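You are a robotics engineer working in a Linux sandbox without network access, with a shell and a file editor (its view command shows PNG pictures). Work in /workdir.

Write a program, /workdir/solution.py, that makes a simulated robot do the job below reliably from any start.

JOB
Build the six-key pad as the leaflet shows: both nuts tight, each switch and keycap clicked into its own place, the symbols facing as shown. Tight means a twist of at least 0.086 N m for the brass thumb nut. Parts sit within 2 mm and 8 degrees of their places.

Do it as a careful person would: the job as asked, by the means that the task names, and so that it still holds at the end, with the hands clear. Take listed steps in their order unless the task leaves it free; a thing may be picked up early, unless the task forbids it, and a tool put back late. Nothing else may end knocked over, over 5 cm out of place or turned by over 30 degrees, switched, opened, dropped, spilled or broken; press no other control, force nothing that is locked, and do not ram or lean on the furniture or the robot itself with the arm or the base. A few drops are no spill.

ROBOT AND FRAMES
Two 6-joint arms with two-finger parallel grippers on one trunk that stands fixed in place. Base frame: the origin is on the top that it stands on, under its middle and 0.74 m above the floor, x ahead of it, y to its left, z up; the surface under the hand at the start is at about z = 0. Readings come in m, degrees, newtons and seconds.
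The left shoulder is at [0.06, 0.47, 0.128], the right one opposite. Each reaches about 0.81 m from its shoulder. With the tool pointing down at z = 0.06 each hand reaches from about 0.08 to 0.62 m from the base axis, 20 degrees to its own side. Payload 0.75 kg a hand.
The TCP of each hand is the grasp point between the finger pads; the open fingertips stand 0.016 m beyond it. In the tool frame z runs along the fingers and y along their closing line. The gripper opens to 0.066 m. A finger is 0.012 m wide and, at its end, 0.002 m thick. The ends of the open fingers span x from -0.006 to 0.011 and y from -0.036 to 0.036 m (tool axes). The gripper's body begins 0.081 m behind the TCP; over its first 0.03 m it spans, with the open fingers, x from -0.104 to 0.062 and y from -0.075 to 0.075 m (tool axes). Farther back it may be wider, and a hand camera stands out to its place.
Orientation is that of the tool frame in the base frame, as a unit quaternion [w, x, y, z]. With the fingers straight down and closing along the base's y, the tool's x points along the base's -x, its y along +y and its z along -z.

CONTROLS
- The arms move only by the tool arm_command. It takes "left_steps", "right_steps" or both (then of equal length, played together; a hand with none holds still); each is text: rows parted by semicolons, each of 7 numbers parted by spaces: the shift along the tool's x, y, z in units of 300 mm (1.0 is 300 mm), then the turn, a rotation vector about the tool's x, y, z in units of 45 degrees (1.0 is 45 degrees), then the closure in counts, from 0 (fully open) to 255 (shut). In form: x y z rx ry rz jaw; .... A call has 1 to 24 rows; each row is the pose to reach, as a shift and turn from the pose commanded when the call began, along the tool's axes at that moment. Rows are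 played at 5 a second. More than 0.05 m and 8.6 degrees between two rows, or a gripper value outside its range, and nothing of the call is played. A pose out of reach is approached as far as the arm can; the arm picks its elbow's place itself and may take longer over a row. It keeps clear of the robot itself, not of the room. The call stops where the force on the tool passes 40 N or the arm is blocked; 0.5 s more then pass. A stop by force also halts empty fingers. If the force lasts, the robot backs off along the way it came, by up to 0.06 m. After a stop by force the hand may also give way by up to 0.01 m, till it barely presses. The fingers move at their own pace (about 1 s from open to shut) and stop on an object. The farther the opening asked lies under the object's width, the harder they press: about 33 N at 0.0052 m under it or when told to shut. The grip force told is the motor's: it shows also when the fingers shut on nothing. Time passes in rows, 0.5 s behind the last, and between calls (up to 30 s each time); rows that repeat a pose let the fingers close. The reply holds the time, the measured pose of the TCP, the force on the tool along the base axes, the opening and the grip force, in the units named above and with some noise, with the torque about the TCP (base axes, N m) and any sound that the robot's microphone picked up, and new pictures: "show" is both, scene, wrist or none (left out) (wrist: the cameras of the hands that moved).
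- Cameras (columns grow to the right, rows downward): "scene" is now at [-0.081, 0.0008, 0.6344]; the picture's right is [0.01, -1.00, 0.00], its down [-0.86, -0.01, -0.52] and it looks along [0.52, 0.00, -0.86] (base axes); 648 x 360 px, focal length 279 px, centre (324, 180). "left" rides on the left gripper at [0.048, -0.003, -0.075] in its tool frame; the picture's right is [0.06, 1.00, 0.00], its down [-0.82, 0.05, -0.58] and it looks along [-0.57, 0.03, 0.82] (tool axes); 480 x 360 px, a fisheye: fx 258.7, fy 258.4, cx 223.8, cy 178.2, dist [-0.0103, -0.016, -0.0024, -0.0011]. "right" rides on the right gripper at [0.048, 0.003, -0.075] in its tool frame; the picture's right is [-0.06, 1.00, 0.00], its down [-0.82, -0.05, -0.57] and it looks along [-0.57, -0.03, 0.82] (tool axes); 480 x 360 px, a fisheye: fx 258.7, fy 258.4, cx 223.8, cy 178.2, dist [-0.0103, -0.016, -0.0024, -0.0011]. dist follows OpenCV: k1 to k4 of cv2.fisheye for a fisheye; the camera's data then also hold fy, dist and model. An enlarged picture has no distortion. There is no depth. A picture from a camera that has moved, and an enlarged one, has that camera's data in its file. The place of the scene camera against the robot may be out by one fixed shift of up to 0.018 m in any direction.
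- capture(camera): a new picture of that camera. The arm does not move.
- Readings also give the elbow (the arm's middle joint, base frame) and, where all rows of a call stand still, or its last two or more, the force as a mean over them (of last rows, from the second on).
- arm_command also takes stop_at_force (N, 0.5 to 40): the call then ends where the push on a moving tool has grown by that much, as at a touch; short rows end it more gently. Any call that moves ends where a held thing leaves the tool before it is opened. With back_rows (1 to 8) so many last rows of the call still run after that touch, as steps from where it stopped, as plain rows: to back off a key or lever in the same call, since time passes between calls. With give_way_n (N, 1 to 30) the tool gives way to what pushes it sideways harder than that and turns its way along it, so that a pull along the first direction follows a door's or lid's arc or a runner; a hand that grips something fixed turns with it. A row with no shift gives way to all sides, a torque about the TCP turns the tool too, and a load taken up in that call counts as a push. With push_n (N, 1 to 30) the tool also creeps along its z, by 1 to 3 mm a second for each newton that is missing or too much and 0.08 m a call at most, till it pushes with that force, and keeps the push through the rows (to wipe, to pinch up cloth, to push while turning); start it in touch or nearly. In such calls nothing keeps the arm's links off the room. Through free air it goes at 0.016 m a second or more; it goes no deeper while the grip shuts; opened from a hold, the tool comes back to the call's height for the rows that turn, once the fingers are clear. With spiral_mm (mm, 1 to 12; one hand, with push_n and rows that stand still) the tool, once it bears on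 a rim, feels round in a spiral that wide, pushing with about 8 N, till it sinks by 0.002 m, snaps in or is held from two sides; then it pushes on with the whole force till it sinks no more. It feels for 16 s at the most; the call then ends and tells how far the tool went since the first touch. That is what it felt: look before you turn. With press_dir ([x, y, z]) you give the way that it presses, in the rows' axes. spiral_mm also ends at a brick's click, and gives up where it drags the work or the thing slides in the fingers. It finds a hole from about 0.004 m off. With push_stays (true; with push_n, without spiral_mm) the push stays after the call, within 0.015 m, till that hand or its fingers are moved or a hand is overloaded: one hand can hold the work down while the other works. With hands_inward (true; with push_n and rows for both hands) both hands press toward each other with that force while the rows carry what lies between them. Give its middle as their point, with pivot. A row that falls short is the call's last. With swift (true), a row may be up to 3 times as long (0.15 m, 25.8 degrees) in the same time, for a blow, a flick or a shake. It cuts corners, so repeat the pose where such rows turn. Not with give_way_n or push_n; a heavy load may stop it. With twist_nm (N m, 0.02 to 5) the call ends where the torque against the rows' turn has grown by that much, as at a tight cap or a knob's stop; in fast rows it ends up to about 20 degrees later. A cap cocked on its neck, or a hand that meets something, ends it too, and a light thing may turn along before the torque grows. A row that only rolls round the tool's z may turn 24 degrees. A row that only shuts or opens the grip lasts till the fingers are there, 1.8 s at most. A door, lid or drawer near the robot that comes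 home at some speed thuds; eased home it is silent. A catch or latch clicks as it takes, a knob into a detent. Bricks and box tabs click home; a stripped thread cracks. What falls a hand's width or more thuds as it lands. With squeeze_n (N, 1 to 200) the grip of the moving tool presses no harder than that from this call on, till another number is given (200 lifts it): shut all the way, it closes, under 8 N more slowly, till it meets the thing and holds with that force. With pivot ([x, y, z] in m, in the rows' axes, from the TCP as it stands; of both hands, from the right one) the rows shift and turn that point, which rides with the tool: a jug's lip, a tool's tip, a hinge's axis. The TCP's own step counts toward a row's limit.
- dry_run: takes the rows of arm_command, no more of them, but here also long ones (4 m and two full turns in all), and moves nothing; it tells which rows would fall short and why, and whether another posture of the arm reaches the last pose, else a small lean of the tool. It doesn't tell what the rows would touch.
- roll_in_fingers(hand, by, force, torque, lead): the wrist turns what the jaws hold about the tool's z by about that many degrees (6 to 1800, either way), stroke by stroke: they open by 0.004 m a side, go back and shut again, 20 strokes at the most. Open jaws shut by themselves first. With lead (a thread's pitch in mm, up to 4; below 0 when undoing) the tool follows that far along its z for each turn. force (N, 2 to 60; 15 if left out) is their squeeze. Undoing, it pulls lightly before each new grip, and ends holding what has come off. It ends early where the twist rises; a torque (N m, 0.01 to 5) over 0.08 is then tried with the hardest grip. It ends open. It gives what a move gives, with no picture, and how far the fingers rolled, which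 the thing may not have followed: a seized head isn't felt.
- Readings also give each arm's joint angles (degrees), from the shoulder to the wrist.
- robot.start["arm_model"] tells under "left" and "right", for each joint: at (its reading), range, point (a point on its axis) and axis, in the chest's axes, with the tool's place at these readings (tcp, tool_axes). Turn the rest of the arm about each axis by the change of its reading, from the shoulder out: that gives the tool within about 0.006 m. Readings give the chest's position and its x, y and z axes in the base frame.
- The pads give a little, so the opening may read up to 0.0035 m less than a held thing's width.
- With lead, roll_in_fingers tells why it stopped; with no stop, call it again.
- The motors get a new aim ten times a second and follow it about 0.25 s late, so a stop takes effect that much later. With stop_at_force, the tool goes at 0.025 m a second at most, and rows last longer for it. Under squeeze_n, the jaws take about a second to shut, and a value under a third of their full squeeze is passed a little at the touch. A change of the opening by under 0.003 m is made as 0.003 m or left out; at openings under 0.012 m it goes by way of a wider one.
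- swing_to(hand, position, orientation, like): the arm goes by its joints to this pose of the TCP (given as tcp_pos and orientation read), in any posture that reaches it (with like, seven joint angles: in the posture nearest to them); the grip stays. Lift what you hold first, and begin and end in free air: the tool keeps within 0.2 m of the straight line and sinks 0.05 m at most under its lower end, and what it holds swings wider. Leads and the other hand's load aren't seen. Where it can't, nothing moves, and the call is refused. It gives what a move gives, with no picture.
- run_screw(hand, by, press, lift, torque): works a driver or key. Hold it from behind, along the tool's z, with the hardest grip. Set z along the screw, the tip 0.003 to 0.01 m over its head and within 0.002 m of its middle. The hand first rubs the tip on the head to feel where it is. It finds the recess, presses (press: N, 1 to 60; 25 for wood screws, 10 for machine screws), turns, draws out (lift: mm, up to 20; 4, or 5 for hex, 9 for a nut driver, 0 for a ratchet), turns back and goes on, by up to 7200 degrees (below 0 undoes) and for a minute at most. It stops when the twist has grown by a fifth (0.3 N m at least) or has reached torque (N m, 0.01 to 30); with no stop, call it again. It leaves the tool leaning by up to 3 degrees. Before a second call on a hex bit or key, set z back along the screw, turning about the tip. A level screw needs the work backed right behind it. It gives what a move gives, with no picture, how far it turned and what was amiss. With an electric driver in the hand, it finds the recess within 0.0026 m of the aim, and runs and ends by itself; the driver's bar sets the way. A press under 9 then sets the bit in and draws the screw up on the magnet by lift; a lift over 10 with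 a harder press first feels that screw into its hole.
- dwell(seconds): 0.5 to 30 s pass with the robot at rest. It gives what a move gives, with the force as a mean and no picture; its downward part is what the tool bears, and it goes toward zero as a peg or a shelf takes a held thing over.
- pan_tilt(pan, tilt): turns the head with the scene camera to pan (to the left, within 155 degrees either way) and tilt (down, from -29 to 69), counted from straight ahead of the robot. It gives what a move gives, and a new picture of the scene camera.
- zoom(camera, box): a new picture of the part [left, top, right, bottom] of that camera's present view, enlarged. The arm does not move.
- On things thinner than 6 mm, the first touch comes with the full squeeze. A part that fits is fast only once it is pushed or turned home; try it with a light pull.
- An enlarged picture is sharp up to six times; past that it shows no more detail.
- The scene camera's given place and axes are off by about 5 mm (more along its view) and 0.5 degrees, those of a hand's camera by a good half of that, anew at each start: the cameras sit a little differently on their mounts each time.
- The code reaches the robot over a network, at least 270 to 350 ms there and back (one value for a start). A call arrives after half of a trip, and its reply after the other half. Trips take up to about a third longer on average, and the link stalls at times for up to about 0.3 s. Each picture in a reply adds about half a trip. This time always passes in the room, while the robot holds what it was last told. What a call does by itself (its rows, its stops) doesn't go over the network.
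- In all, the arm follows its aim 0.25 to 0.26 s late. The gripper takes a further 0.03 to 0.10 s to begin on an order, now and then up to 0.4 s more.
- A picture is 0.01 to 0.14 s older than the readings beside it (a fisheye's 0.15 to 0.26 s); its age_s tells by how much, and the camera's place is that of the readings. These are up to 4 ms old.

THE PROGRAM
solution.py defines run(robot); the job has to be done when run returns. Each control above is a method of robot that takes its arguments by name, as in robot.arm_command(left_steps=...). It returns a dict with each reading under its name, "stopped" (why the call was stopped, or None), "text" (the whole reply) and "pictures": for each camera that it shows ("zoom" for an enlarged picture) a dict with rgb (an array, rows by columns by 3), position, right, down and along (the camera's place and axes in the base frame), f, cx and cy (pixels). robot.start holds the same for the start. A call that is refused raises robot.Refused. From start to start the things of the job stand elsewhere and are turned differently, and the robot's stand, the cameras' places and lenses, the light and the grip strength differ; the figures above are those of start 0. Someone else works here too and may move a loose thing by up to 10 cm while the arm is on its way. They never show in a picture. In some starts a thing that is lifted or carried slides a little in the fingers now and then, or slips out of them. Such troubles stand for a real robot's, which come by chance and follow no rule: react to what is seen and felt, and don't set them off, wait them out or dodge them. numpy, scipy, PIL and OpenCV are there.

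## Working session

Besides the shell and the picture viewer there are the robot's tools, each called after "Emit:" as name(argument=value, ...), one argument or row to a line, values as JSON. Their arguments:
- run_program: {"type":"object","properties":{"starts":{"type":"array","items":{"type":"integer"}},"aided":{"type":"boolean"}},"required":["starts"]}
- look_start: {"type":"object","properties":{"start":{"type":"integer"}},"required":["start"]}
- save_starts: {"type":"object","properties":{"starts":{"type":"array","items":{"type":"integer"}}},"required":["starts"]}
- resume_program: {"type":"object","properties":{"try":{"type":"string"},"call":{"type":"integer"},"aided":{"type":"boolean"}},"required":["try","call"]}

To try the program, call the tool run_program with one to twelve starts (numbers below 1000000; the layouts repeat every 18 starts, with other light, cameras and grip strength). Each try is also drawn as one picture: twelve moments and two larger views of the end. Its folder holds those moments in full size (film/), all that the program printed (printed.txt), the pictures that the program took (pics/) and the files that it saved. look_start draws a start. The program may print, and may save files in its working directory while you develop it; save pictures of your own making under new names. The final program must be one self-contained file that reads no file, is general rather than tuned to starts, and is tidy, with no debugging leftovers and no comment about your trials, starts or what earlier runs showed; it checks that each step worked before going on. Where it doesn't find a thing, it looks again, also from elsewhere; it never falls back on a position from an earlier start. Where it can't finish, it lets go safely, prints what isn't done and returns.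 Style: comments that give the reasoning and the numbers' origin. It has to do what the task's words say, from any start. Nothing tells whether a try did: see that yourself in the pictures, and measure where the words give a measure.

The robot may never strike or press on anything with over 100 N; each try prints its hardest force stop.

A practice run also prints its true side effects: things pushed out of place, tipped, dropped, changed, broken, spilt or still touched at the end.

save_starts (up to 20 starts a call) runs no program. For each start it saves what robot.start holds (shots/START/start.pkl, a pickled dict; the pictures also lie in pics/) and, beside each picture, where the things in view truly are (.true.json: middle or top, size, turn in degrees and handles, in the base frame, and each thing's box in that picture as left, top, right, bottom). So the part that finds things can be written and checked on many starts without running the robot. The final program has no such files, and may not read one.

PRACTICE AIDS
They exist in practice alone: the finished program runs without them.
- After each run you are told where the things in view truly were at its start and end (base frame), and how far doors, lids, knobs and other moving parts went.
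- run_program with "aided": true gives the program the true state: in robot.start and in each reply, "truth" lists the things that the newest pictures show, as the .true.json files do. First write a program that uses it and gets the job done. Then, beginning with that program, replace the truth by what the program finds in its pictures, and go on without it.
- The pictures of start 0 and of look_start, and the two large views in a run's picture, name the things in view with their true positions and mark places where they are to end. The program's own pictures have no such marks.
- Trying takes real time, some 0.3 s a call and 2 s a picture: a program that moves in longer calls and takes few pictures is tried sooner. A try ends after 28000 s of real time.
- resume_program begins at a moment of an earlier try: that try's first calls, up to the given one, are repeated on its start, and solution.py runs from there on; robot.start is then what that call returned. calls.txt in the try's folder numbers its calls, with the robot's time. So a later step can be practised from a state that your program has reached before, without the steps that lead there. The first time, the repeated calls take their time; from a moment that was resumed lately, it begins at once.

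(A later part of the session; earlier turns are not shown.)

```bash
cd /workdir; cat src/e_things.py src/f_survey.py
```

```text
from d_arm import *


# ---------------------------------------------------------------- the things of the job

class Trouble(Exception):
    """A step did not work out; the text says what was seen or felt."""


class Thing:
    """Something on the table. `pose` is where it was last seen, and None while it is missing.

    A part has a `seat` in the pad's frame, and looks the same at so many `turns` about its z.
    """

    def __init__(self, name, shape, seat=None, turns=1):
        self.name, self.shape, self.seat, self.turns = name, shape, seat, turns
        self.pose, self.mounted = None, False
        self.fast = False       # it has clicked in, or has been screwed tight

    def lying(self, x, y, yaw, tilted=0.0, level=0.0):
        T = shift(x, y) @ turn("z", yaw) @ turn("y", tilted)
        return shift(z=level - apply(T, self.shape.corners)[:, 2].min()) @ T

    def like(self, T, other):
        """Of the poses that look the same as T, the one nearest to the other."""
        R = T[:3, :3].T @ other[:3, :3]
        yaw = bearing((R[0, 0] + R[1, 1], R[1, 0] - R[0, 1]))
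        return T @ turn("z", yaw - wrap(yaw, 360 / self.turns))

    def facings(self, T):
        """The poses that only a symbol tells from T."""
        return [T]

    def standing(self, T, pad):
        """How far a part at pose T is beside its seat and above it, where that is worst."""
        seat = pad @ self.seat
        T = min((self.like(facing, seat) for facing in self.facings(T)), key=partial(angle, seat))
        moved = apply(inverse(seat) @ T, self.marks) - self.marks
        return np.linalg.norm(moved[:, :2], axis=1).max(), moved[:, 2].max()

    def sits(self, T, pad, under):
        aside, height = self.standing(T, pad)
        return aside < 1.5 * MM and height < under


# For each kind of part: its `width` (mm) between the jaws, their `squeeze` (N), and the tilts at
# which it can lie (`rests`). Heights count from its seat: it meets its stud, hole or stem at `entry`
# and is lowered freely to `landing`; under `caught` it has gone in, and under `home` it is all the way.

class Board(Thing):
    """The fingertips may pinch it at `places` (x, y, the jaws' turn, width) and at `depths` (mm)."""

    width, squeeze, rests, home = 32.0, 25, (0.0,), 1.3 * MM
    marks = rect(150, 16, 0) * MM

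    def __init__(self, name, shape, bottom, turns, places, depths):
        super().__init__(name, shape, shift(z=bottom * MM), turns)
        self.entry = (STUD_TOP - bottom) * MM
        self.landing, self.caught = self.entry - 5 * MM, self.entry - 2.5 * MM
        self.blank, self.places, self.depths = shape, places, depths


class Piece(Thing):
    """A nut, switch or keycap. `paint` holds points of its faces that bear its colour.

    To seat it, the fingertips reach down to its height `tips`; else they pinch it at its `middle`.
    """

    marks = rect(10, 10, 0) * MM

    def __init__(self, name, shape, seat, turns, colour):
        super().__init__(name, shape, seat, turns)
        self.colour = np.array(colour, float)

    def guesses(self, point, level, tilts):
        """Poses on a level at these tilts, turned every way, with the middle over a point."""
        poses = []
        for tilted in tilts:
            for yaw in range(0, 360 if tilted % 180 else self.repeat, 15):
                T = self.lying(0, 0, yaw, tilted, level)
                poses.append(shift(*(point - apply(T, self.middle))[:2]) @ T)
        return poses


class Nut(Piece):
    width, squeeze, rests, repeat = 18.0, 30, (0.0, 90.0, 180.0), 1
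    entry, landing, caught, home = np.array([STUD_TOP - PLATE_TOP, 4.6, 6.2, 1.5]) * MM
    middle, tips, blank = (0, 0, 7.5 * MM), 4 * MM, nut_shape()
    paint = np.r_[ring(6, NUT_HEIGHT, n=12), ring(8.9, 8, n=12)] * MM


class Switch(Piece):
    width, squeeze, rests, repeat = 15.0, 25, (101.0, 32.0, 138.0), 90
    entry, landing, caught, home = np.array([4.9, 4.0, 2.3, 1.1]) * MM
    middle, tips, blank = (0, 0, 0.6 * MM), 2.5 * MM, switch_shape()
    paint = np.array([apply(turn("z", a), (7.02, y, 3.9)) for a in range(0, 360, 90) for y in range(-4, 5, 2)]) * MM


class Cap(Piece):
    width, squeeze, rests, repeat = 17.5, 25, (0.0, 96.5, 180.0), 90
    entry, landing, caught, home = np.array([STEM_TOP - HOUSING_TOP, 1.5, 2.5, 1.5]) * MM
    middle, tips, blank = (0, 0, 5.5 * MM), 3 * MM, cap_shape([])
    paint = np.r_[rect(12, 12, CAP_HEIGHT), ring(6.5, CAP_HEIGHT, n=4), ring(8.38, 5.5, n=4)] * MM

    def facings(self, T):
        return [T @ turn("z", yaw) for yaw in range(0, 360 // self.turns, 90)]


# Keys from left to right, as in the leaflet, with their colours where the table's grey is 100.
SWITCHES = {"red": (104, 33, 31), "yellow": (114, 94, 28), "blue": (32, 51, 94),
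            "brown": (67, 41, 31), "green": (31, 79, 47), "purple": (69, 40, 87)}
CAPS = {"white": (147, 141, 136), "teal": (27, 88, 86), "grey": (75, 76, 77),
        "orange": (137, 73, 30), "black": (27, 28, 27), "pink": (146, 98, 114)}
BRASS = (87, 61, 21)


def kit():
    """The parts in the order of the leaflet's steps, each with its seat in the pad's frame."""
    top = PLATE_TOP * MM
    # The board's tab, from x = -60 to -26, is in the jaws' way but can be pinched itself.
    across, tab = [(x, 0, 0, 32) for x in range(-56, 57, 14)], (-43, 27, 90, 34)
    parts = [Board("circuit board", board_shape(), SEAT_Z, 1, across[3:] + [tab], (-2, -1, 0)),
             Board("switch plate", plate_shape(), SEAT_Z + BOARD_THICK, 2, across, (1.2, 2.4))]
    parts += [Nut(side + " thumb nut", Nut.blank, shift(x * MM, 0, top), 360, BRASS)
              for side, x in zip(("left", "right"), STUD_X)]
    parts += [Switch(name + " switch", Switch.blank, shift(x * MM, 0, top), 4, colour)
              for (name, colour), x in zip(SWITCHES.items(), KEY_X)]
    parts += [Cap(name + " keycap", cap_shape(SYMBOLS[name]), shift(x * MM, 0, top + HOUSING_TOP * MM),
                  {"orange": 4, "black": 2, "pink": 4}.get(name, 1), colour)
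              for (name, colour), x in zip(CAPS.items(), KEY_X)]
    return parts


def robot_shape(start):
    """The robot's parts that stand on the table: both arms' feet and the camera's mast."""
    s = Shape().solid(ring(52, 0, n=12), ring(52, 50, n=12)).solid(ring(42, 50, n=12), ring(42, 92, n=12))
    s.solid(ring(21, 92, n=12), ring(24, 400, -70, n=12))
    for side in ("left", "right"):
        x, y, _ = Chain(start, side).points[0] / MM
        s.solid(*(np.r_[rect(204, 90, z, x, y), rect(90, 204, z, x, y)] for z in (0, 20)))
        s.solid(ring(68, 20, x, y, 12), ring(68, 85, x, y, 12))
        s.solid(*(rect(140, 110, z, x - 150, y) for z in (0, 70)))
    return s


class Room:
    """All that is known of the table and the things on it."""

    def __init__(self, start):
        self.robot = Thing("robot", robot_shape(start))
        self.robot.pose = np.eye(4)
        self.leaflet, self.tray = Thing("leaflet", leaflet_shape()), Thing("tray", tray_shape(), turns=2)
        self.stands = [Thing("stand", stand_shape(), turns=2) for _ in range(2)]
        self.base, self.parts = Thing("base", base_shape()), kit()

    def things(self, *but):
        for part in self.parts:
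            if part.mounted and self.base.pose is not None:
                part.pose = self.base.pose @ part.seat
        everything = [self.robot, self.leaflet, self.tray, *self.stands, self.base, *self.parts]
        return [thing for thing in everything if thing.pose is not None and thing not in but]

    def pad(self):
        """The base with what has been mounted on it, as one shape."""
        shape = Shape().add(self.base.shape)
        for part in self.parts:
            if part.mounted:
                shape.add(part.shape, part.seat)
        return shape

    def screen(self, point, radius, *but):
        """What may hide something within `radius` of a point."""
        screen = Shape()
        for thing in self.things(*but):
            if thing.shape.clearance(apply(inverse(thing.pose), [point]))[0] < radius + 0.04:
                screen.add(thing.shape, thing.pose, edges=False)
        return screen

    def clearance(self, points, *but, limit=0.03):
        """How far each point stays from all things but the given ones, up to `limit`."""
        gaps = np.full(len(points), limit)
        for thing in self.things(*but):
            local = apply(inverse(thing.pose), points)
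            corners = thing.shape.corners
            close = ((local > corners.min(0) - limit) & (local < corners.max(0) + limit)).all(1)
            if close.any():
                gaps[close] = np.minimum(gaps[close], thing.shape.clearance(local[close]))
        return gaps
from e_things import *


# ---------------------------------------------------------------- finding things on the table

TABLE = (-0.08, 0.64), (-0.52, 0.52)    # the part of the table that the arms can reach (x, y)


def top_view(whole, tiles=(), grain=0.7 * MM):
    """Redraws pictures taken from one place as if that camera had looked straight down."""
    eye = whole.pose[:3, 3]
    xs, ys = (np.arange(high - grain / 2, low, -grain) for low, high in TABLE)
    ground = np.stack(np.broadcast_arrays(xs[:, None], ys, 0.0), -1).reshape(-1, 3)
    rgb = np.zeros((len(xs), len(ys), 3), np.float32)
    for picture in (whole, *tiles):
        pixels = picture.project(ground).astype(np.float32)
        seen = picture.inside(pixels, 2).reshape(rgb.shape[:2])
        layer = cv2.remap(picture.rgb, pixels.reshape(*seen.shape, 2), None, cv2.INTER_LINEAR,
                          borderMode=cv2.BORDER_REPLICATE)
        if picture is whole:
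            rgb[:] = first = layer
            blind = ~seen
        elif seen.any():
            # Each enlarged picture has an exposure of its own.
            rgb[seen] = layer[seen] * (first[seen].mean(0) / (layer[seen].mean(0) + 1e-3))
    view = Picture(dict(rgb=rgb.clip(0, 255).astype(np.uint8), position=eye, right=(0, -1, 0), down=(-1, 0, 0),
                        along=(0, 0, -1), f=eye[2] / grain, cx=(TABLE[1][1] - eye[1]) / grain,
                        cy=(TABLE[0][1] - eye[0]) / grain))
    view.blind = blind.astype(np.uint8)
    return view


def cover(view, things, margin=2):
    """Which pixels of a top view show one of the things or nothing, or lie within `margin` of those."""
    mask = view.blind.copy()
    for thing in things:
        for corners in thing.shape.hulls:
            points = apply(thing.pose, corners)
            points[:, 2] = points[:, 2].clip(None, view.pose[2, 3] - 0.03)
            cv2.fillConvexPoly(mask, cv2.convexHull(view.project(points).round().astype(np.int32)), 1)
    return cv2.dilate(mask, np.ones((2 * margin + 1,) * 2, np.uint8))


def table_colour(view, things):
    """The bare table's colour at each pixel: the median over 12 cm, large things left out."""
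    rgb = view.rgb.copy()
    taken = cover(view, things, 6) > 0
    rgb[taken] = np.median(rgb[~taken][::17], axis=0)
    small = cv2.medianBlur(cv2.resize(rgb, None, fx=1 / 8, fy=1 / 8, interpolation=cv2.INTER_AREA), 21)
    return cv2.resize(small, rgb.shape[1::-1]).astype(np.float32) + 1


def find_large(view, thing, shape, taken, prior, level=0.0, rolls=(0,), pitches=(0,)):
    """The best fit of a large thing anywhere in a top view, but on the things already `taken`."""
    middle = shift(*np.mean(TABLE, axis=1), level)
    grain = view.grain(middle[:3, 3])
    # With steps of 4 degrees, the ends of these things are off by 3 mm at the most.
    edges = EdgeMap(view, 3 * MM / grain, 0.45 / grain, cover(view, taken))
    found = [(*edges.slide(shape, middle @ turn("z", yaw) @ turn("x", roll)), roll)
             for yaw in range(0, 360 // thing.turns, 4) for roll in rolls[::2]]
    places = []
    for _, T, roll in sorted(found, key=lambda found: -found[0]):
        T = T @ turn("x", -roll)
        if len(places) < 4 and all(distance(T, other) > 0.02 or angle(T, other) > 15 for other in places):
            places.append(T)
    return max((search(view.around(T[:3, 3], shape.radius + 0.05), shape,
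                       [swivel(T, yaw) @ turn("y", pitch) @ turn("x", roll)
                        for yaw in range(-6, 7, 2) for roll in rolls for pitch in pitches],
                       0.025, 1.2 * MM, prior) for T in places), key=lambda fit: fit.share)


def find_stand(view, stand, room):
    """Boards hide most of a stand's edges, so it is found as a dark patch of its size."""
    shade = (view.smooth / table_colour(view, room.things())).mean(2)
    dark = np.clip(0.62 - shade, -0.15, 0.15) * (1 - cover(view, room.things())) * (1 - cover(view, [room.robot], 35))
    dark = cv2.resize(dark.astype(np.float32), None, fx=1 / 3, fy=1 / 3, interpolation=cv2.INTER_AREA)
    best = 0.0, None
    for yaw in range(0, 180, 3):
        patch = np.zeros((91, 91), np.float32)
        for extra, value in ((8, -1), (0, 1)):
            corners = apply(turn("z", yaw), rect(131 + extra, 54 + extra, 0) * MM)
            cv2.fillConvexPoly(patch, np.round(45 - corners[:, 1::-1] / 3 / view.grain((0, 0, 0))).astype(np.int32), value)
        _, merit, _, pixel = cv2.minMaxLoc(cv2.filter2D(dark, -1, patch, borderType=cv2.BORDER_CONSTANT))
        if merit > best[0]:
            best = merit, stand.lying(*view.on_level(np.multiply(pixel, 3) + 1, 4 * MM)[0, :2], yaw)
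    if best[0] < 15:        # a quarter of a stand scores about 50
        return None
    T = best[1]
    return search(view.around(T[:3, 3], 0.12), stand.shape, [swivel(T, yaw) for yaw in range(-4, 5, 2)], 8 * MM, MM,
                  resting(MM, 0.3), room.screen(T[:3, 3], 0.07)).pose


def unexplained(view, room):
    """The middles of the patches of edges that no known thing accounts for, strongest first."""
    root = 8 * np.sqrt(view.smooth + 8)
    slope = ((cv2.Sobel(root, -1, 1, 0) ** 2 + cv2.Sobel(root, -1, 0, 1) ** 2) / 64).sum(2)
    edges = slope ** 2 / (slope ** 2 + 12.0 ** 2)
    for thing in room.things(room.robot):
        for pixel in Outline(view, thing.shape, thing.pose, 2).pixels:
            cv2.circle(edges, pixel.round().astype(int).tolist(), 4, 0, -1)
    edges *= 1 - cover(view, [t for t in room.things() if t in (room.robot, room.leaflet) or t in room.parts], 3)
    density = cv2.GaussianBlur(edges, (0, 0), 6.5 * MM / view.grain((0, 0, 0)))
    while True:
        _, peak, _, pixel = cv2.minMaxLoc(density)
        if peak < 0.05:
            return
        yield pixel
        cv2.circle(density, pixel, round(0.02 / view.grain((0, 0, 0))), 0, -1)


def colour_seen(view, table, piece, T):
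    paint = piece.paint[~piece.blank.hides(piece.paint, apply(inverse(T), view.pose[:3, 3]))]
    u, v = np.clip(view.project(apply(T, paint)), 0, (view.width - 1, view.height - 1)).round().astype(int).T
    return np.median(100 * view.smooth[v, u] / table[v, u], axis=0)


def colour_misfit(seen, own):
    """About 1 or less for a match, and over 1.5 for the nearest other colour. Shade spares the hue."""
    (light, chroma), (own_light, own_chroma) = ((c.mean(), c - c.mean()) for c in (seen + 1, own))
    vivid, own_vivid = np.linalg.norm(chroma) / light, np.linalg.norm(own_chroma) / own_light
    hue = np.arccos(np.clip(unit(chroma) @ unit(own_chroma), -1, 1)) / DEG * min(1, own_vivid / 0.3) ** 2
    return float(np.linalg.norm([hue / 12, (vivid - own_vivid) / (0.12 + 0.3 * own_vivid),
                                 np.log(light / own_light) / 0.25]))


def find_pieces(view, room, pieces, tumbled):
    """Fits a nut, a switch and a cap to each patch, and shares the patches out by fit and colour.

    Pieces lie in their likeliest pose unless they may have `tumbled`.
    """
    table = table_colour(view, room.things())
    costs, poses, known = [], [], []
    for pixel in islice(unexplained(view, room), len(pieces) + 10):
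        ray = np.concatenate([view.on_level(pixel, z * MM) for z in range(40, -1, -1)])
        level = max(ray[room.clearance(ray) < 0, 2], default=0.0)
        point = view.on_level(pixel, level + 7 * MM)[0]
        patch, screen, tried = view.around(point, 0.04), room.screen(point, 0.02), {}
        for piece in pieces:
            if type(piece) not in tried:
                tilts = piece.rests if tumbled else piece.rests[:1]
                guesses = [T for z in {0.0, level} for T in piece.guesses(point, z, tilts)]
                fit = search(patch, piece.blank, guesses, 12 * MM, 0.8 * MM, resting(MM, 1.5), screen)
                twice = any(kind is type(piece) and distance(T, fit.pose) < 5 * MM for kind, T in known)
                known.append((type(piece), fit.pose))
                tried[type(piece)] = fit.pose, colour_seen(view, table, piece, fit.pose), 4 * (1 - fit.share + twice)
        found = [tried[type(piece)] for piece in pieces]
        costs.append([cost + colour_misfit(colour, piece.colour) for piece, (_, colour, cost) in zip(pieces, found)])
        poses.append([T for T, _, _ in found])
    costs = np.reshape(costs, (-1, len(pieces))).clip(None, 3.5)
    for i, k in zip(*linear_sum_assignment(costs)):
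        if costs[i, k] < 3.5:
            piece, T = pieces[k], poses[i][k]
            piece.pose = search_closely(view.around(T[:3, 3], 0.03), piece.shape, piece.facings(T), 3 * MM, 0.7 * MM,
                                        resting(MM, 1.5), room.screen(T[:3, 3], 0.02), tries=4).pose


def find_again(view, room, thing):
    """The pose of a thing that a top view shows within a few millimetres of where it was, or None."""
    shape, own = thing.shape, []
    if thing is room.base:
        shape, own = room.pad(), [part for part in room.parts if part.mounted]
    point = thing.pose[:3, 3]
    patch = view.around(point, shape.radius + 0.02)
    if min(patch.width, patch.height) < 20:
        return None
    prior = near(3 * MM, 3) if thing in room.parts else resting(0.5 * MM, 0.2)
    fit = search(patch, shape, [thing.pose], 5 * MM, MM, prior, room.screen(point, shape.radius, thing, *own))
    if isinstance(thing, Piece):
        colour = colour_seen(view, table_colour(view, room.things()), thing, fit.pose)
        if colour_misfit(colour, thing.colour) > 2:
            return None
    return fit.pose if fit.share > 0.55 else None


def find_leaflet(view, room):
    guesses = [shift(0.48) @ turn("z", yaw) for yaw in range(-30, 31, 2)]
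    room.leaflet.pose = search(view, room.leaflet.shape, guesses, 0.2, 3 * MM, resting(6 * MM, 0.5)).pose


def find_landmarks(view, room, head):
    """Finds the base and the tray, which tell the scene camera's height and tilt, and their sightings."""
    room.base.pose = room.tray.pose = None
    find_leaflet(view, room)
    sightings, stance = [], inverse(head.correction) @ view.pose
    for thing in (room.base, room.tray):
        fit = find_large(view, thing, thing.shape, room.things(), resting(10 * MM, 1))
        if fit.share > 0.55:
            thing.pose = fit.pose
            sightings.append(Sighting(head, stance, thing, view, fit))
    if room.base.pose is None:
        raise Trouble("the scene camera shows no base")
    calibrate(sightings)
    view.pose = head.viewpoint(stance)
    find_leaflet(view, room)
    return sightings


def find_missing(view, room, tumbled):
    """Looks all over a top view for the things that have no pose."""
    for thing, shape in ((room.base, room.pad()), (room.tray, room.tray.shape)):
        if thing.pose is None:
            fit = find_large(view, thing, shape, [t for t in room.things() if not t.mounted], resting(MM, 0.3))
            thing.pose = flat(fit.pose) if fit.share > 0.55 else None
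    for board in room.parts[1::-1]:
        if board.pose is None and not board.mounted:
            # Half off its stand, a board leans by up to 35 degrees across and 8 along.
            fit = find_large(view, board, board.shape, [t for t in room.things() if t not in room.stands],
                             resting(30 * MM, 15), 8 * MM, (-30, -15, 0, 15, 30), (-6, 0, 6))
            board.pose = fit.pose if fit.share > 0.65 else None
    for stand in room.stands:
        if stand.pose is None:
            stand.pose = find_stand(view, stand, room)
    pieces = [piece for piece in room.parts[2:] if piece.pose is None and not piece.mounted]
    if pieces:
        find_pieces(view, room, pieces, tumbled)


# ---------------------------------------------------------------- calibration

class Sighting:
    """A fit of a landmark (a thing that lies flat on the table) by a camera that stood at `stance`."""

    def __init__(self, camera, stance, landmark, picture, fit):
        self.camera, self.stance, self.landmark = camera, stance, landmark
        self.view = inverse(picture.pose) @ fit.pose
        self.root = 3 * np.linalg.cholesky(fit.information + np.eye(6)).T

    def misfit(self, T):
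        return self.root @ to_vector(inverse(self.camera.viewpoint(self.stance) @ self.view) @ T)


def calibrate(sightings):
    """Finds the errors of the cameras and arms, and the landmarks' places, that best fit all sightings.

    Returns each sighting's misfit in standard deviations.
    """
    cameras, marks = (list(dict.fromkeys(getattr(s, name) for s in sightings)) for name in ("camera", "landmark"))
    starts = [flat(mark.pose) for mark in marks]
    ends = np.cumsum([len(camera.ERRORS) for camera in cameras])

    def misfits(x):
        *errors, places = np.split(x, ends)
        for camera, sizes in zip(cameras, errors):
            camera.set_errors(sizes * camera.ERRORS)
        for mark, T, (dx, dy, yaw) in zip(marks, starts, places.reshape(-1, 3)):
            mark.pose = shift(dx * 0.1, dy * 0.1) @ swivel(T, yaw * 10)
        return np.array([s.misfit(s.landmark.pose) for s in sightings])

    x, weights = np.zeros(ends[-1] + 3 * len(marks)), np.ones((len(sightings), 1))
    for _ in range(6):
        now, unity = misfits(x), np.eye(len(x))
        J = np.stack([((misfits(x + step * 1e-5) - now) * weights).ravel() / 1e-5 for step in unity], 1)
        x = x - np.linalg.solve(J.T @ J + unity, J.T @ (now * weights).ravel() + x)
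        sizes = np.sqrt((misfits(x) ** 2).mean(1))
        weights = 1 / np.sqrt(1 + (sizes[:, None] / 2) ** 2)
    return sizes


class Head:
    """The scene camera. It is turned once and then stays, so that one correction holds for it."""

    ERRORS = np.r_[[10 * MM] * 3, [0.5 * DEG] * 3]

    def __init__(self, robot):
        self.robot, self.correction, self.centre = robot, np.eye(4), np.eye(4)

    def set_errors(self, x):
        self.correction = self.centre @ from_vector(x) @ inverse(self.centre)

    def viewpoint(self, given):
        return self.correction @ given

    def view(self):
        """A top view of the table, from enlarged pictures that each hold about 0.45 by 0.25 m."""
        whole = Picture(self.robot.capture(camera="scene")["pictures"]["scene"])
        self.centre = shift(*whole.pose[:3, 3])
        size, tile = np.array([whole.width, whole.height]), np.array([176, 98])
        pixels = whole.project([(x, y, 0) for x in (-0.05, 0.56) for y in (-0.48, 0.48)])
        low, high = pixels.min(0).clip(0, size), pixels.max(0).clip(0, size)
        us, vs = (np.linspace(a, b - t, int(np.ceil((b - a) / (t - 4)))) for a, b, t in zip(low, high, tile))
        tiles = [Picture(self.robot.zoom(camera="scene", box=[u, v, u + tile[0], v + tile[1]])["pictures"]["zoom"])
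                 for v in vs for u in us]
        for picture in (whole, *tiles):
            picture.pose = self.viewpoint(picture.pose)
        return top_view(whole, tiles)
```

```bash
cd /workdir; cat src/g_hand.py
```

```text
from f_survey import *


# ---------------------------------------------------------------- one hand: moving, gripping, looking

FULL_GAP = 66.0                         # mm, at a closure of 0 counts
TIPS = shift(3.4 * MM, 0, 15.8 * MM)    # the fingers' ends, from the TCP
WRIST = 0.215                           # from the fingers' ends back to the wrist's middle
FINGER, GRIPPER = finger_body(), gripper_body()


class Hand:
    """An arm with its gripper and camera.

    The readings come from the motors and are off by millimetres and degrees, so two chains
    are kept: `told` is what the robot believes, `chain` is calibrated with the camera. Poses
    outside this class are the calibrated ones.
    """

    # How large each error tends to be: joint zeros (degrees), the arm's stand, the fingers.
    ERRORS = np.r_[0.8, 0.7, 0.7, 2.3, 1.0, 3.0, [2.5 * MM] * 3, [0.5 * DEG] * 3,
                   0.5 * MM, 0.5 * MM, 1.2 * MM, [0.3 * DEG] * 3]

    def __init__(self, robot, side, room):
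        self.robot, self.side, self.room = robot, side, room
        self.told, self.chain = Chain(robot.start, side), Chain(robot.start, side)
        self.shoulder = self.told.points[1]
        self.lens = Picture(robot.start["pictures"][side])
        self.camera = inverse(self.told.home @ TIPS) @ self.lens.pose
        self.chain.flange = TIPS
        self.opening = FULL_GAP
        self.held, self.grasp = None, None      # the part in the fingers, and its pose in the tool's frame
        self.heard = ""
        self.note(robot.start)
        self.order, self.adrift = reading(robot.start, side), True

    def set_errors(self, x):
        self.chain.offsets = x[:6]
        self.chain.mount = shift(*self.shoulder) @ from_vector(x[6:12]) @ shift(*-self.shoulder)
        self.chain.flange = TIPS @ from_vector(x[12:])

    def viewpoint(self, q):
        return self.chain.tool(q) @ self.camera

    @property
    def pose(self):
        return self.chain.tool(self.q)

    @property
    def spin(self):
        """The last joint's angle, counted the way that drives a nut down."""
        return self.q[5] * np.sign(self.told.axes[5] @ self.told.home[:3, 2])

    def note(self, reply):
        angles = np.array(reply[self.side + "_joint angles"])[JOINTS]
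        finer = self.told.solve(reading(reply, self.side), angles)
        self.q = angles if finer is None or np.abs(finer - angles).max() > 1 else finer
        self.gap, self.moved = reply[self.side + "_finger_gap"] / MM, True
        return self.listen(reply)

    def listen(self, reply):
        self.heard += "".join(line for line in reply["text"].splitlines() if line.startswith("heard"))
        return reply

    # ---- what is within reach, and what is in the way

    def stretch(self, goal):
        return float(np.linalg.norm(apply(goal, (0, 0, -WRIST)) - self.shoulder))

    def headroom(self, q):
        return float(np.minimum(q - self.told.limits[:, 0], self.told.limits[:, 1] - q).min())

    def joints(self, goal):
        """Joint angles for a pose, with the elbow up and the wrist bent down, or None."""
        if self.stretch(goal) > 0.603:      # upper arm and forearm together are 0.606 m long
            return None
        toward = apply(goal, (0, 0, -WRIST)) - self.shoulder
        q = np.array([self.told.axes[0, 2] * bearing(toward), 20.0, 55, 0, 100, 0])
        home, _, axes = self.chain.frames(q)
        q[5] = to_vector(goal @ inverse(home))[3:] @ axes[5] / DEG
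        q = self.chain.solve(goal, q)
        if q is None:
            return None
        q = wrap(q)
        return q if self.headroom(q) > 3 and q[2] > 12 and q[4] > 15 else None

    def clearance(self, poses, gap, *but, load=None):
        """The least room that the gripper, and the points `load` in it, have at these poses.

        Places are less certain far from the fingertips, so the hull grows by 6 % of that distance.
        """
        finger = FINGER + (0, gap / 2 * MM, 0)
        points = np.r_[finger, finger * (1, -1, 1), GRIPPER, np.zeros((0, 3)) if load is None else load]
        radii = -0.06 * points[:, 2].clip(None, 0)
        points, radii = np.r_[points, [(0, 0, -z) for z in (0.15, 0.18, 0.21, 0.23)]], np.r_[radii, [0.05] * 4]
        placed = [apply(T, points) for T in poses]
        # The forearm runs from the wrist toward the elbow, roughly level.
        placed = [np.r_[p, p[-2] + np.outer((0.05, 0.1, 0.15, 0.2), unit((self.shoulder - p[-2]) * (1, 1, 0)))]
                  for p in placed]
        placed, radii = np.concatenate(placed), np.tile(np.r_[radii, [0.045] * 4], len(poses))
        return float((self.room.clearance(placed, *but, limit=0.09) - radii).min()), float((placed[:, 2] - radii).min())

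    # ---- moving

    def anchor(self):
        """Rows count from the last order, which a stop leaves unknown: gives a known one again."""
        if not self.adrift:
            return
        order = self.told.tool(self.q - self.told.slack(self.q)[0])
        x, y, z, w = Rotation.from_matrix(order[:3, :3]).as_quat()
        try:
            self.note(self.robot.swing_to(hand=self.side, position=order[:3, 3].tolist(), orientation=[w, x, y, z]))
        except self.robot.Refused:
            return
        self.order, self.adrift = order, False

    def play(self, poses, may_stop=False, **options):
        """Plays up to 24 poses, as the robot counts them, as rows."""
        closure = round(255 * (1 - self.opening / FULL_GAP))
        steps = [to_vector(inverse(self.order) @ T) / ((0.3,) * 3 + (45 * DEG,) * 3) for T in poses]
        rows = ";".join(" ".join(f"{v:.6f}" for v in step) + f" {closure}" for step in steps)
        reply = self.note(self.robot.arm_command(**{self.side + "_steps": rows}, **options))
        self.order = poses[-1]
        if reply["stopped"] or "push_n" in options:
            self.order, self.adrift = reading(reply, self.side), True
        if reply["stopped"] and not may_stop:
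            raise Trouble(reply["stopped"])
        return reply["stopped"]

    def send(self, orders, **options):
        """Plays joint orders as rows, each within a row's limits of 0.05 m and 8.6 degrees."""
        poses, last = [], self.order
        for goal in map(self.told.tool, orders):
            n = int(max(distance(last, goal) / 0.047, angle(last, goal) / 8.3)) + 1
            step = to_vector(inverse(last) @ goal)
            poses += [last @ from_vector(step * i / n) for i in range(1, n + 1)]
            last = goal
        for i in range(0, len(poses), 24):
            stopped = self.play(poses[i:i + 24], **options)
            if stopped:
                return stopped
        return None

    def follow(self, path, **options):
        """Leads the joints along a path, ordering ahead of it by their sag and friction."""
        orders, last = [], self.q
        for q in path:
            sag, friction = self.told.slack(q)
            orders.append(q - sag + friction * np.clip((q - last) / 0.1, -1, 1))
            last = q
        return self.send(orders, **options)

    def line(self, goal, step):
        """The joint path of a straight move, `step` metres a row."""
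        start = self.pose
        n = int(max(distance(start, goal) / step, angle(start, goal) / 6)) + 1
        twist, path = to_vector(inverse(start) @ goal), [self.q]
        for i in range(1, n + 1):
            q = self.chain.solve(start @ from_vector(twist * i / n), path[-1])
            if q is None or self.headroom(q) < 0:
                raise Trouble("a straight move leaves the arm's reach")
            path.append(q)
        return path[1:]

    def glide(self, goal, step=0.012, **options):
        return self.follow(self.line(goal, step), **options)

    def raised(self, q, height):
        """Joint angles with the fingertips lifted to a height, drawn inward where the reach asks for it."""
        T = self.chain.tool(q)
        if T[2, 3] >= height:
            return q
        inward = unit((self.shoulder - T[:3, 3]) * (1, 1, 0))
        for back in (0, 0.015, 0.04, -0.03):
            goal = shift(*inward * back + (0, 0, height - T[2, 3])) @ T
            lifted = self.chain.solve(goal, q) if self.stretch(goal) < 0.6 else None
            if lifted is not None and self.headroom(lifted) > 1 and lifted[4] > 10:
                return lifted
        return q - (0, (height - T[2, 3]) / 0.4 / DEG, 0, 0, 0, 0)

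    def routes(self, end):
        """Ways to the joint angles `end` as lists of corners, the shortest first."""
        if distance(self.pose, self.chain.tool(end)) < 0.05:
            yield [end]
        for height in (0.06, 0.085, 0.12):
            yield [self.raised(self.q, height), self.raised(end, height), end]
        # With the arm drawn in to 0.33 m, the gripper can turn clear of the mast and the leaflet.
        for height in (0.06, 0.1):
            start, stop = self.raised(self.q, height), self.raised(end, height)
            yield [start, np.array([start[0], -4, 92, 0, 92, start[5]]), np.array([stop[0], -4, 92, 0, 92, stop[5]]), stop, end]

    def travel(self, goal, margin=0.012):
        """Goes to a pose by the first way that keeps `margin` from all things, or the roomiest."""
        end = self.joints(goal)
        if end is None:
            raise Trouble("a pose is out of reach")
        load = None if self.held is None else apply(self.grasp, self.held.shape.samples(6 * MM))
        gap = max(self.gap, self.opening)

        def room(path):
            return min(self.clearance([self.chain.tool(q) for q in path], gap, self.held, load=load))

        enough, best = min(margin, room([self.q]), room([end])) - MM, (-1.0, None)
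        for corners in self.routes(end):
            path, fine = [], []
            for a, b in zip([self.q] + corners, corners):
                span = distance(self.chain.tool(a), self.chain.tool(b)) / 0.035
                n = int(max(span, angle(self.chain.tool(a), self.chain.tool(b)) / 8, np.abs(b - a).max() / 7)) + 1
                # The arm is two rows late, so a corner is held that long.
                path += list(np.linspace(a, b, n + 1)[1:]) + [b] * 2 * bool(np.abs(b - a).max() > 0.5)
                fine += list(np.linspace(a, b, 2 * n + 1)[1:])
            best = max(best, (room(fine), path), key=lambda way: way[0])
            if best[0] >= enough:
                break
        if best[0] < min(enough, 2 * MM) - MM:
            raise Trouble("there is no free way")
        self.anchor()
        self.follow(best[1])

    def lift(self, metres):
        self.follow(np.linspace(self.q, self.raised(self.q, self.pose[2, 3] + metres), 5)[1:])

    def park(self):
        """Beside the work, where the arm hides nothing from the scene camera."""
        goal = shift(0.3, 0.96 * self.shoulder[1], 0.19) @ DOWN
        if distance(self.pose, goal) > 0.03:
            self.travel(goal)

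    def settle(self, goal, across=0.6 * MM, upright=0.8 * MM, points=((0, 0, 0),), tries=6):
        """Corrects the pose till the given points of the tool are where they should be.

        The joints stick and slip by 0.1 to 0.2 degrees, so each try lands anew within about 0.5 mm.
        """
        self.anchor()
        for attempt in range(tries + 1):
            self.rest()
            miss = apply(goal, points) - apply(self.pose, points)
            good = np.linalg.norm(miss[:, :2], axis=1).max() < across and np.abs(miss[:, 2]).max() < upright
            if good or attempt == tries:
                return good
            self.glide(goal)

    def press(self, goal, *newtons, **options):
        """Bears straight down at `goal` with each force for a row.

        The soft joints are springs: each is ordered ahead by what its share of the force bends it.
        An order that simply lies deeper would also shove sideways, by half as much.
        """
        q = self.chain.solve(goal, self.q)
        if q is None:
            raise Trouble("a pose is out of reach")
        sag, friction = self.told.slack(q)
        levers = -self.chain.jacobian(q)[1][2] / DEG * (0, 1, 1, 0, 0, 0)
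        return self.send([q - sag + (friction * np.sign(levers) + GIVE * levers * force) * (force > 0)
                          for force in newtons], **options)

    def hold(self, rows=1, **options):
        """Repeats the last order, as while the fingers move."""
        return self.play([self.order] * rows, **options)

    def roll(self, degrees, step=23.0, **options):
        """Turns the wrist's last joint alone, so that the rest of the arm stays put."""
        n = int(abs(degrees) / step) + 1
        # A row's turn is told from the call's start, so a call keeps under half a turn.
        for rows in np.array_split(np.arange(n), max(n // 24, abs(degrees) // 170) + 1):
            stopped = self.play([self.order @ turn("z", degrees / n * (i + 1)) for i in range(len(rows))], **options)
            if stopped:
                return stopped
        return None

    def open(self, gap):
        self.opening, self.held = min(gap, FULL_GAP), None
        self.hold(may_stop=True)

    def grip(self, newtons):
        self.opening = 0.0
        self.hold(squeeze_n=newtons)

    # ---- looking

    def rest(self):
        """Lets the arm come to a stand: it creeps on for a moment after a move."""
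        if self.moved:
            self.note(self.robot.dwell(seconds=0.5))
        self.moved = False

    def look(self, points, margin):
        """An enlarged picture of the points and `margin` around them (sharp up to six times: 80 pixels)."""
        self.rest()
        viewpoint = self.viewpoint(self.q)
        seen = apply(inverse(viewpoint), points)
        pixels, size = self.lens.pixels(seen), np.array([self.lens.width, self.lens.height])
        low, high = pixels.min(0).clip(0, size), pixels.max(0).clip(0, size)
        half = np.clip((high - low).max() / 2 + margin * self.lens.focal[0] / np.linalg.norm(seen.mean(0)), 40, 150)
        middle = np.clip((low + high) / 2, half + 1, size - half - 1)
        reply = self.listen(self.robot.zoom(camera=self.side, box=np.r_[middle - half, middle + half].tolist()))
        picture = Picture(reply["pictures"]["zoom"])
        picture.pose = viewpoint
        return picture

    def screen(self, point, radius, *but):
        """What may hide something within `radius` of a point: the fingers, their load and other things."""
        screen = self.room.screen(point, radius, self.held, *but).add(finger_screen(self.gap), self.pose, edges=False)
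        if self.held is not None and self.held not in but:
            screen.add(self.held.shape, self.pose @ self.grasp, edges=False)
        return screen

    def find_fingers(self):
        """The camera sits about 3 mm off its given place; the fingers' outline shows where."""
        guesses = [shift(*self.camera[:3, 2] * depth * MM) for depth in range(-8, 9, 2)]
        for gap in (FULL_GAP, 45, 25):
            self.open(gap)
            fingers = finger_shape(self.gap)
            picture = self.look(apply(self.pose, fingers.edges[:, :3]), 0.02)
            picture.pose = self.camera
            fit = search(picture, fingers, guesses, 10 * MM, 0.6 * MM, lambda _, T: near(3 * MM, 0.3)(np.eye(4), T))
            if fit.share > 0.75:
                self.camera = inverse(fit.pose) @ self.camera
                return
        raise Trouble(f"the {self.side} camera does not show the fingers")
```

```bash
cd /workdir; cat src/h_plan.py src/i_sight.py
```

```text
from g_hand import *


# ---------------------------------------------------------------- choosing grasps and places

BACK = 0.03             # the hand comes in along its fingers from this far
UPRIGHT = 45            # a part that tilts less than this can be taken as it is to be seated


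class Grasp:
    """A way for a hand to hold a part: the tool's pose in the part's frame, and widths in mm."""

    def __init__(self, hand, purpose, tool, width, opening, cost):
        self.hand, self.purpose, self.tool = hand, purpose, tool
        self.width, self.opening, self.cost = width, opening, cost


def next_rest(part, tilted):
    """The pose, one step nearer to upright, to lay a piece down in."""
    return max((rest for rest in part.rests if rest < tilted - 20), default=0.0)


def board_holds(board, T):
    for (x, y, yaw, width), (i, z), lean in product(board.places, enumerate(board.depths), (0, 12, -12, 24, -24)):
        place = shift(x * MM, y * MM) @ turn("z", yaw)
        # Where a board leans across the jaws, the hand goes along with only two thirds of that.
        slope = np.arcsin((T @ place)[2, 1]) / DEG
        for roll, flip in product((0,) if abs(slope) < 10 else (0, -slope / 3), (0, 180)):
            depth = z + 2 * abs(np.sin(lean * DEG)) - width / 2 * abs(np.tan(roll * DEG))
            yield ((x / 35) ** 2 + (y / 20) ** 2 + (lean / 12) ** 2 + i * 0.7 + abs(roll) / 4, width,
                   place @ shift(z=depth * MM) @ turn("x", roll) @ turn("y", lean) @ turn("z", flip) @ DOWN)


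def piece_holds(piece, T, purpose):
    """To "seat" a piece, the fingers lie along its axis. To "move" it, they come from above.

    To "roll" it over, they lean toward its top, so that leaning the other way stands it up.
    """
    round_ = isinstance(piece, Nut)
    first = bearing(T[2, :2]) if round_ and tilt(T) > UPRIGHT else 0
    for yaw in first + np.arange(0, 360, 30 if round_ and abs(T[2, 2]) > 0.7 else 90):
        facing = turn("z", yaw)
        up = (T @ facing)[2, :3]
        if abs(up[1]) > 0.35:
            continue
        tilted = np.arctan2(-up[0], up[2]) / DEG
        level = facing @ shift(*piece.middle) @ turn("y", -tilted)
        if purpose == "seat":
            # A nut sits on the axis of the wrist's roll, and the others in the middle of the pads.
            aside, leans = (-TIPS[0, 3], (0,)) if round_ else (0, (0, 10, -10, 20, -20))
            for lean in leans:
                tips = shift(aside, 0, piece.tips + 5 * MM * abs(np.sin(lean * DEG)))
                yield (lean / 8) ** 2, piece.width, facing @ tips @ turn("y", lean) @ DOWN
        elif purpose == "roll":
            for lean in np.copysign((42, 37, 32), tilted):
                # The camera's side of the gripper can go lower than the bracket's.
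                after = lean - tilted + np.copysign(next_rest(piece, abs(tilted)), tilted)
                yield ((lean + after + 12) / 12) ** 2, piece.width, level @ turn("y", lean) @ DOWN @ shift(z=2 * MM)
        else:
            for lean in (0, 12, -12, 24, -24, 36, -36):
                yield (lean / 20) ** 2, piece.width, level @ turn("y", lean) @ DOWN @ shift(z=2 * MM)
                if isinstance(piece, Switch) and 80 < abs(tilted) < 120:
                    # Close by a wall, it can still be had between its stem and its pin, 18.7 mm apart.
                    yield 6 + (lean / 20) ** 2, 18.7, (shift(z=0.9 * MM) @ level @ turn("z", 90) @ turn("y", lean)
                                                       @ DOWN @ shift(z=4.5 * MM))


def holds(part, T, purpose):
    """Ways to hold a part at pose T, the simplest first: a cost, the width and the tool's pose in its frame."""
    found = board_holds(part, T) if isinstance(part, Board) else piece_holds(part, T, purpose)
    return sorted(found, key=lambda hold: hold[0])


def strain(hand, goal, gap, part, way=None):
    """How awkward a tool pose is: about 0 for an easy one, and infinite where it can't be had.

    The hand comes along its fingers, or straight down by `way` metres.
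    """
    before = goal @ shift(z=-BACK) if way is None else shift(z=way) @ goal
    if max(hand.stretch(goal), hand.stretch(before)) > 0.602:
        return np.inf
    room, height = hand.clearance([goal, pose(goal[:3, :3], (goal[:3, 3] + before[:3, 3]) / 2), before], gap, part)
    if room < 0.4 * MM or height < -0.3 * MM:
        return np.inf
    q = hand.joints(goal)
    if q is None or hand.joints(before) is None:
        return np.inf
    excess = np.array([(hand.stretch(goal) - 0.53) / 0.028, (40 - q[4]) / 10, abs(q[3]) / 70, abs(q[5]) / 250,
                       (10 - hand.headroom(q)) / 4, (4 * MM - room) / (1.8 * MM), (0.6 * MM - height) / MM])
    return float((excess.clip(0) ** 2).sum())


def release_height(part, tool, width):
    """Fingertips that reach far under a board have to let it go higher up on the studs."""
    if not isinstance(part, Board):
        return 0.0
    return max(0.0, (part.depths[0] - 1) * MM - apply(tool, rect(11, width, 0) * MM)[:, 2].min())


def choose_seat(hand, part, tool, width):
    """The strain at the least awkward of a part's like-looking seats, and that seat in the pad's frame."""
    best, height = (np.inf, None), release_height(part, tool, width)
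    if height > part.landing:
        return best
    for yaw in np.linspace(0, 360, min(part.turns, 12), endpoint=False):
        seat = part.seat @ turn("z", yaw)
        # On switches and caps the jaws close across the row, where there is room.
        if isinstance(part, (Board, Nut)) or abs((seat @ tool)[1, 1]) > 0.7:
            cost = strain(hand, shift(z=height) @ hand.room.base.pose @ seat @ tool, width + 8, part, part.entry + 0.012)
            best = min(best, (cost, seat), key=lambda found: found[0])
    return best


def best_grasp(hands, part, T, purpose, limit=np.inf):
    """The least costly grasp of a part at pose T, or None."""
    low = apply(T, part.shape.corners)[:, 2].min()
    if low < 1.5 * MM:      # it lies on the table, whatever the cameras make of its height
        T = shift(z=-low) @ T
    best = None
    for cost, width, tool in holds(part, T, purpose):
        for hand in hands:
            for spare in (12, 8, 5):        # mm by which the jaws open wider than the part
                total = cost + (12 - spare) / 5
                if total >= limit:
                    break
                total += strain(hand, T @ tool, width + spare, part)
                if total < limit and purpose == "seat":
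                    total += choose_seat(hand, part, tool, width)[0]
                if total < limit:
                    best, limit = Grasp(hand, purpose, tool, width, width + spare, total), total
    return best


def seating_costs(hands, part):
    """For each hand, the least that seating a part costs it, however well the part lies."""
    return {hand: min(cost + choose_seat(hand, part, tool, width)[0]
                      for cost, width, tool in holds(part, np.eye(4), "seat")[:24]) for hand in hands}


def next_grasp(hands, part, T, limit=np.inf):
    """The grasp that takes a part at pose T a step on toward its seat, or None."""
    return best_grasp(hands, part, T, "seat" if tilt(T) < UPRIGHT else "roll", limit)


def choose_grasp(hands, part):
    """Takes a part a step on if that is easy enough, and else moves it to a better place first."""
    least = min(seating_costs(hands, part).values())
    if least == np.inf:
        raise Trouble("neither hand can reach its seat")
    onward = next_grasp(hands, part, part.pose)
    # What it is worth to save a move, in units of strain; a thin board is hard to get up again.
    worth = (10 if isinstance(part, Board) else 4) + least * (tilt(part.pose) < UPRIGHT)
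    limit = np.inf if onward is None else onward.cost - worth
    return best_grasp(hands, part, part.pose, "move", limit) or onward


def free_spots(hand, taker, part):
    """Bare places on the table that both hands reach, the best first."""
    xs, ys = np.meshgrid(np.arange(0.06, 0.47, 0.01), np.arange(-0.3, 0.301, 0.01))
    points = np.c_[xs.ravel(), ys.ravel(), np.full(xs.size, 2 * MM)]
    room = hand.room.clearance(points, part, limit=0.06)
    costs = ((0.06 - room) / 0.02) ** 2 + np.linalg.norm(points - hand.pose[:3, 3], axis=1) / 0.25
    for arm in (hand, taker):
        reach = np.linalg.norm(points - arm.shoulder, axis=1)
        costs += ((reach - 0.53).clip(0) / 0.028) ** 2 + ((0.36 - reach).clip(0) / 0.05) ** 2
    costs[room < 0.02] = np.inf
    while costs.min() < 30:
        best = points[costs.argmin()]
        yield best
        costs[np.linalg.norm(points - best, axis=1) < 0.025] = np.inf


def choose_spot(hands, hand, rest):
    """A pose on the table, tilted by `rest`, for the part in the hand, from which the next step is easy."""
    part, tool = hand.held, inverse(hand.grasp)
    seating = seating_costs(hands, part)
    taker = min(hands, key=lambda other: seating[other] - (other is hand))
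    # Of the sides that it can lie on, the one that leaves the hand most nearly upright.
    first = -bearing(tool[:2, 1]) if isinstance(part, Nut) else 0
    laid = min((part.lying(0, 0, 0, rest) @ turn("z", first + yaw) for yaw in range(0, 360, 90)),
               key=lambda T: (T @ tool)[2, 2])
    # Fingertips that reach under the part touch the table first.
    laid = shift(z=max(0, -apply(laid @ tool, rect(11, hand.gap + 14, 0) * MM)[:, 2].min())) @ laid
    best, limit, outline = None, np.inf, part.shape.samples(8 * MM)
    for tried, spot in enumerate(islice(free_spots(hand, taker, part), 40)):
        for yaw in range(0, 360, 15 if isinstance(part, Board) else 30):
            T = shift(*spot[:2]) @ turn("z", yaw) @ laid
            room = hand.room.clearance(apply(T, outline), part).min()
            cost = tried * 0.2 + (max(0, 0.014 - room) / 0.005) ** 2 if room > 4 * MM else np.inf
            if cost < limit:
                cost += strain(hand, T @ tool, hand.gap + 10, part, 0.02)
            if cost < limit:
                onward = next_grasp([taker], part, T, min(limit - cost, 15 + seating[taker]))
                cost += 50 if onward is None else onward.cost
            if cost < limit:
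                best, limit = T, cost
        if limit < tried * 0.5 + 1 + seating[taker] * (rest < UPRIGHT):
            break
    if best is None:
        raise Trouble("there is no place to put it down")
    return best
from h_plan import *


# ---------------------------------------------------------------- looking closely with a hand's camera

# Shares of a model's edges that a picture confirms: right fits have 0.7 to 1, wrong ones up to 0.5.
GOOD, FAIR = 0.68, 0.52


def vantages(hand, point, turns, aims, margin):
    """For each turn of the hand (yaw, pitch, roll), a free pose from which its camera sees a point.

    Each aim is a distance, and how far ahead of the fingers' direction the point lies (as a sine).
    """
    for yaw, pitch, roll in turns:
        R = turn("z", bearing(point - hand.shoulder) + yaw) @ DOWN @ turn("y", pitch) @ turn("x", roll)
        for span, ahead in aims:
            goal = shift(*point - apply(R, hand.camera[:3, 3] + span * unit(np.array([-ahead, 0, 0.9])))) @ R
            if hand.joints(goal) is not None and min(hand.clearance([goal], FULL_GAP)) > margin:
                yield goal
                break


def sight_landmark(hand, sightings):
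    """Looks at the bare base from all round, and calibrates the arm by what it sees."""
    base, own = hand.room.base, 0
    turns = ((0, 0, 0), (-45, 10, -15), (-100, -10, 15), (-150, 0, 0), (0, -15, 0), (45, -15, 15), (100, 10, -15),
             (150, 0, 10), (20, 20, 0), (-20, 20, 20))
    aims = ((0.18, 0.42), (0.22, 0.42), (0.26, 0.3), (0.26, 0.6), (0.3, 0.8))
    for goal in vantages(hand, apply(base.pose, (0, 0, DECK_Z * MM)), turns, aims, 0.025):
        hand.travel(goal, 0.025)
        picture = hand.look(apply(base.pose, base.shape.corners), 0.03 if own < 3 else 0.015)
        # At first the hand may be off by 12 degrees and some centimetres.
        yaws, heights, reach = (range(-12, 13, 3), (-0.015, 0, 0.015), 0.04) if own < 3 else ((-3, 0, 3), (0,), 0.015)
        guesses = [shift(z=z) @ swivel(base.pose, yaw) for yaw in yaws for z in heights]
        fit = search_closely(picture, base.shape, guesses, reach, 2.5 * MM, near(0.03, 10),
                             hand.screen(base.pose[:3, 3], 0.1, base), 5)
        if fit.share > FAIR:
            own += 1
            sightings.append(Sighting(hand, hand.q, base, picture, fit))
            calibrate(sightings)
        if own == 8:
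            break
    if own < 2:
        raise Trouble(f"the {hand.side} camera does not find the base")


def best_fit(picture, shape, stages, screen):
    """Searches in stages, each of guesses, reach and prior, till a fit is good. None if none is fair."""
    best = None
    for guesses, reach, prior in stages:
        fit = search_closely(picture, shape, guesses, reach, max(0.7 * MM, shape.radius / 80), prior, screen)
        best = fit if best is None or fit.share > best.share + 0.03 else best
        if best.share > GOOD:
            break
    return best if best.share > FAIR else None


def read_symbol(picture, part, T, screen):
    """Of the poses that only a symbol tells from T, the one that the picture shows."""
    fits = [refine(picture, part.shape, facing, partial(near(0.3 * MM, 1), facing), (4, 2), screen)
            for facing in part.facings(T)]
    return max(fits, key=lambda fit: fit.share).pose if len(fits) > 1 else T


def sight_loose(hand, part, reach):
    """Finds a part that lies within `reach` of where it was, though maybe on another side."""
    T = part.pose
    picture = hand.look(apply(T, part.shape.corners), reach + 2 * MM)
    screen = hand.screen(T[:3, 3], part.shape.radius, part)
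    if isinstance(part, Board):
        stages = [([shift(z=z * MM) @ swivel(T, yaw) @ turn("x", roll) for z in (-4, 0, 4) for yaw in yaws for roll in rolls],
                   reach, near(5 * MM, 5)) for yaws, rolls in (((-2, 0, 2), (0,)), (range(-8, 9, 2), (-12, 0, 12)))]
    else:
        middle, level = apply(T, part.middle), apply(T, part.shape.corners)[:, 2].min()
        stages = [([swivel(T, yaw) for yaw in (-10, 0, 10)], reach, resting(1.5 * MM, 2)),
                  (part.guesses(middle, level, part.rests), reach + 4 * MM, resting(2 * MM, 3)),
                  (part.guesses(middle, level, range(0, 180, 15)), reach + 4 * MM, near(6 * MM, 15))]
    fit = best_fit(picture, part.blank, stages, screen)
    if fit is None:
        raise Trouble("it is not where it was last seen")
    part.pose = read_symbol(picture, part, fit.pose, screen)


def sight_held(hand, picture=None):
    """Finds how the held part sits in the fingers; it can slide, and turn about the closing line."""
    part, T = hand.held, hand.pose @ hand.grasp
    picture = picture or hand.look(apply(T, part.shape.corners), 5 * MM)
    step = 3 if isinstance(part, Board) else 10

    def turned(steps):
        return [hand.pose @ shift(z=-2 * MM) @ turn("y", step * i) @ shift(z=2 * MM) @ hand.grasp for i in steps]

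    stages = [(turned((-1, 0, 1)), 3 * MM, near(3 * MM, 8)), (turned(range(-9, 10)), 8 * MM, near(5 * MM, 12))]
    fit = best_fit(picture, part.blank, stages, hand.screen(T[:3, 3], part.shape.radius, part))
    if fit is None:
        raise Trouble("it does not show between the fingers")
    hand.grasp = inverse(hand.pose) @ part.like(fit.pose, T) if isinstance(part, Nut) else inverse(hand.pose) @ fit.pose
    part.pose = hand.pose @ hand.grasp


def sight_pad(hand, picture, part):
    """The pad's pose as it shows around a part's seat; the base slides at a touch."""
    room = hand.room
    seat = room.base.pose @ part.seat
    screen = hand.screen(seat[:3, 3], part.shape.radius + 0.02, room.base, *(p for p in room.parts if p.mounted))
    # The reach stays under half of the keys' pitch, since they all look alike.
    stages = [([swivel(seat, yaw) @ inverse(part.seat) for yaw in yaws], reach, resting(1.5 * MM, 0.4))
              for yaws, reach in (((0,), 3 * MM), (range(-15, 16, 3), 9 * MM))]
    fit = best_fit(picture, room.pad(), stages, screen)
    if fit is None:
        raise Trouble("the pad is not where it was last seen")
    room.base.pose = flat(fit.pose)
    return fit.pose


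def sight_both(hand):
    """Finds the held part and the pad in one picture, so that the camera's errors cancel."""
    part = hand.held
    points = [apply(T, part.shape.corners) for T in (hand.pose @ hand.grasp, hand.room.base.pose @ part.seat)]
    picture = hand.look(np.concatenate(points), 12 * MM)
    sight_held(hand, picture)
    return sight_pad(hand, picture, part)


def sight_seated(hand, part):
    """Finds a part on or just over its seat, and the pad in the same picture; returns the pad's pose."""
    part.mounted, part.pose = False, hand.room.base.pose @ part.seat
    picture = hand.look(apply(part.pose, part.shape.corners), 15 * MM)
    pad = sight_pad(hand, picture, part)
    guesses = [shift(z=z) @ pad @ part.seat for z in np.linspace(0, part.entry, 3)]
    screen = hand.screen(part.pose[:3, 3], part.shape.radius, part)
    fit = best_fit(picture, part.blank, [(guesses[:1], 2 * MM, near(2 * MM, 3)), (guesses, 5 * MM, near(4 * MM, 8))], screen)
    if fit is None:
        raise Trouble("it does not show at its seat")
    part.pose = read_symbol(picture, part, fit.pose, screen)
    return pad
```

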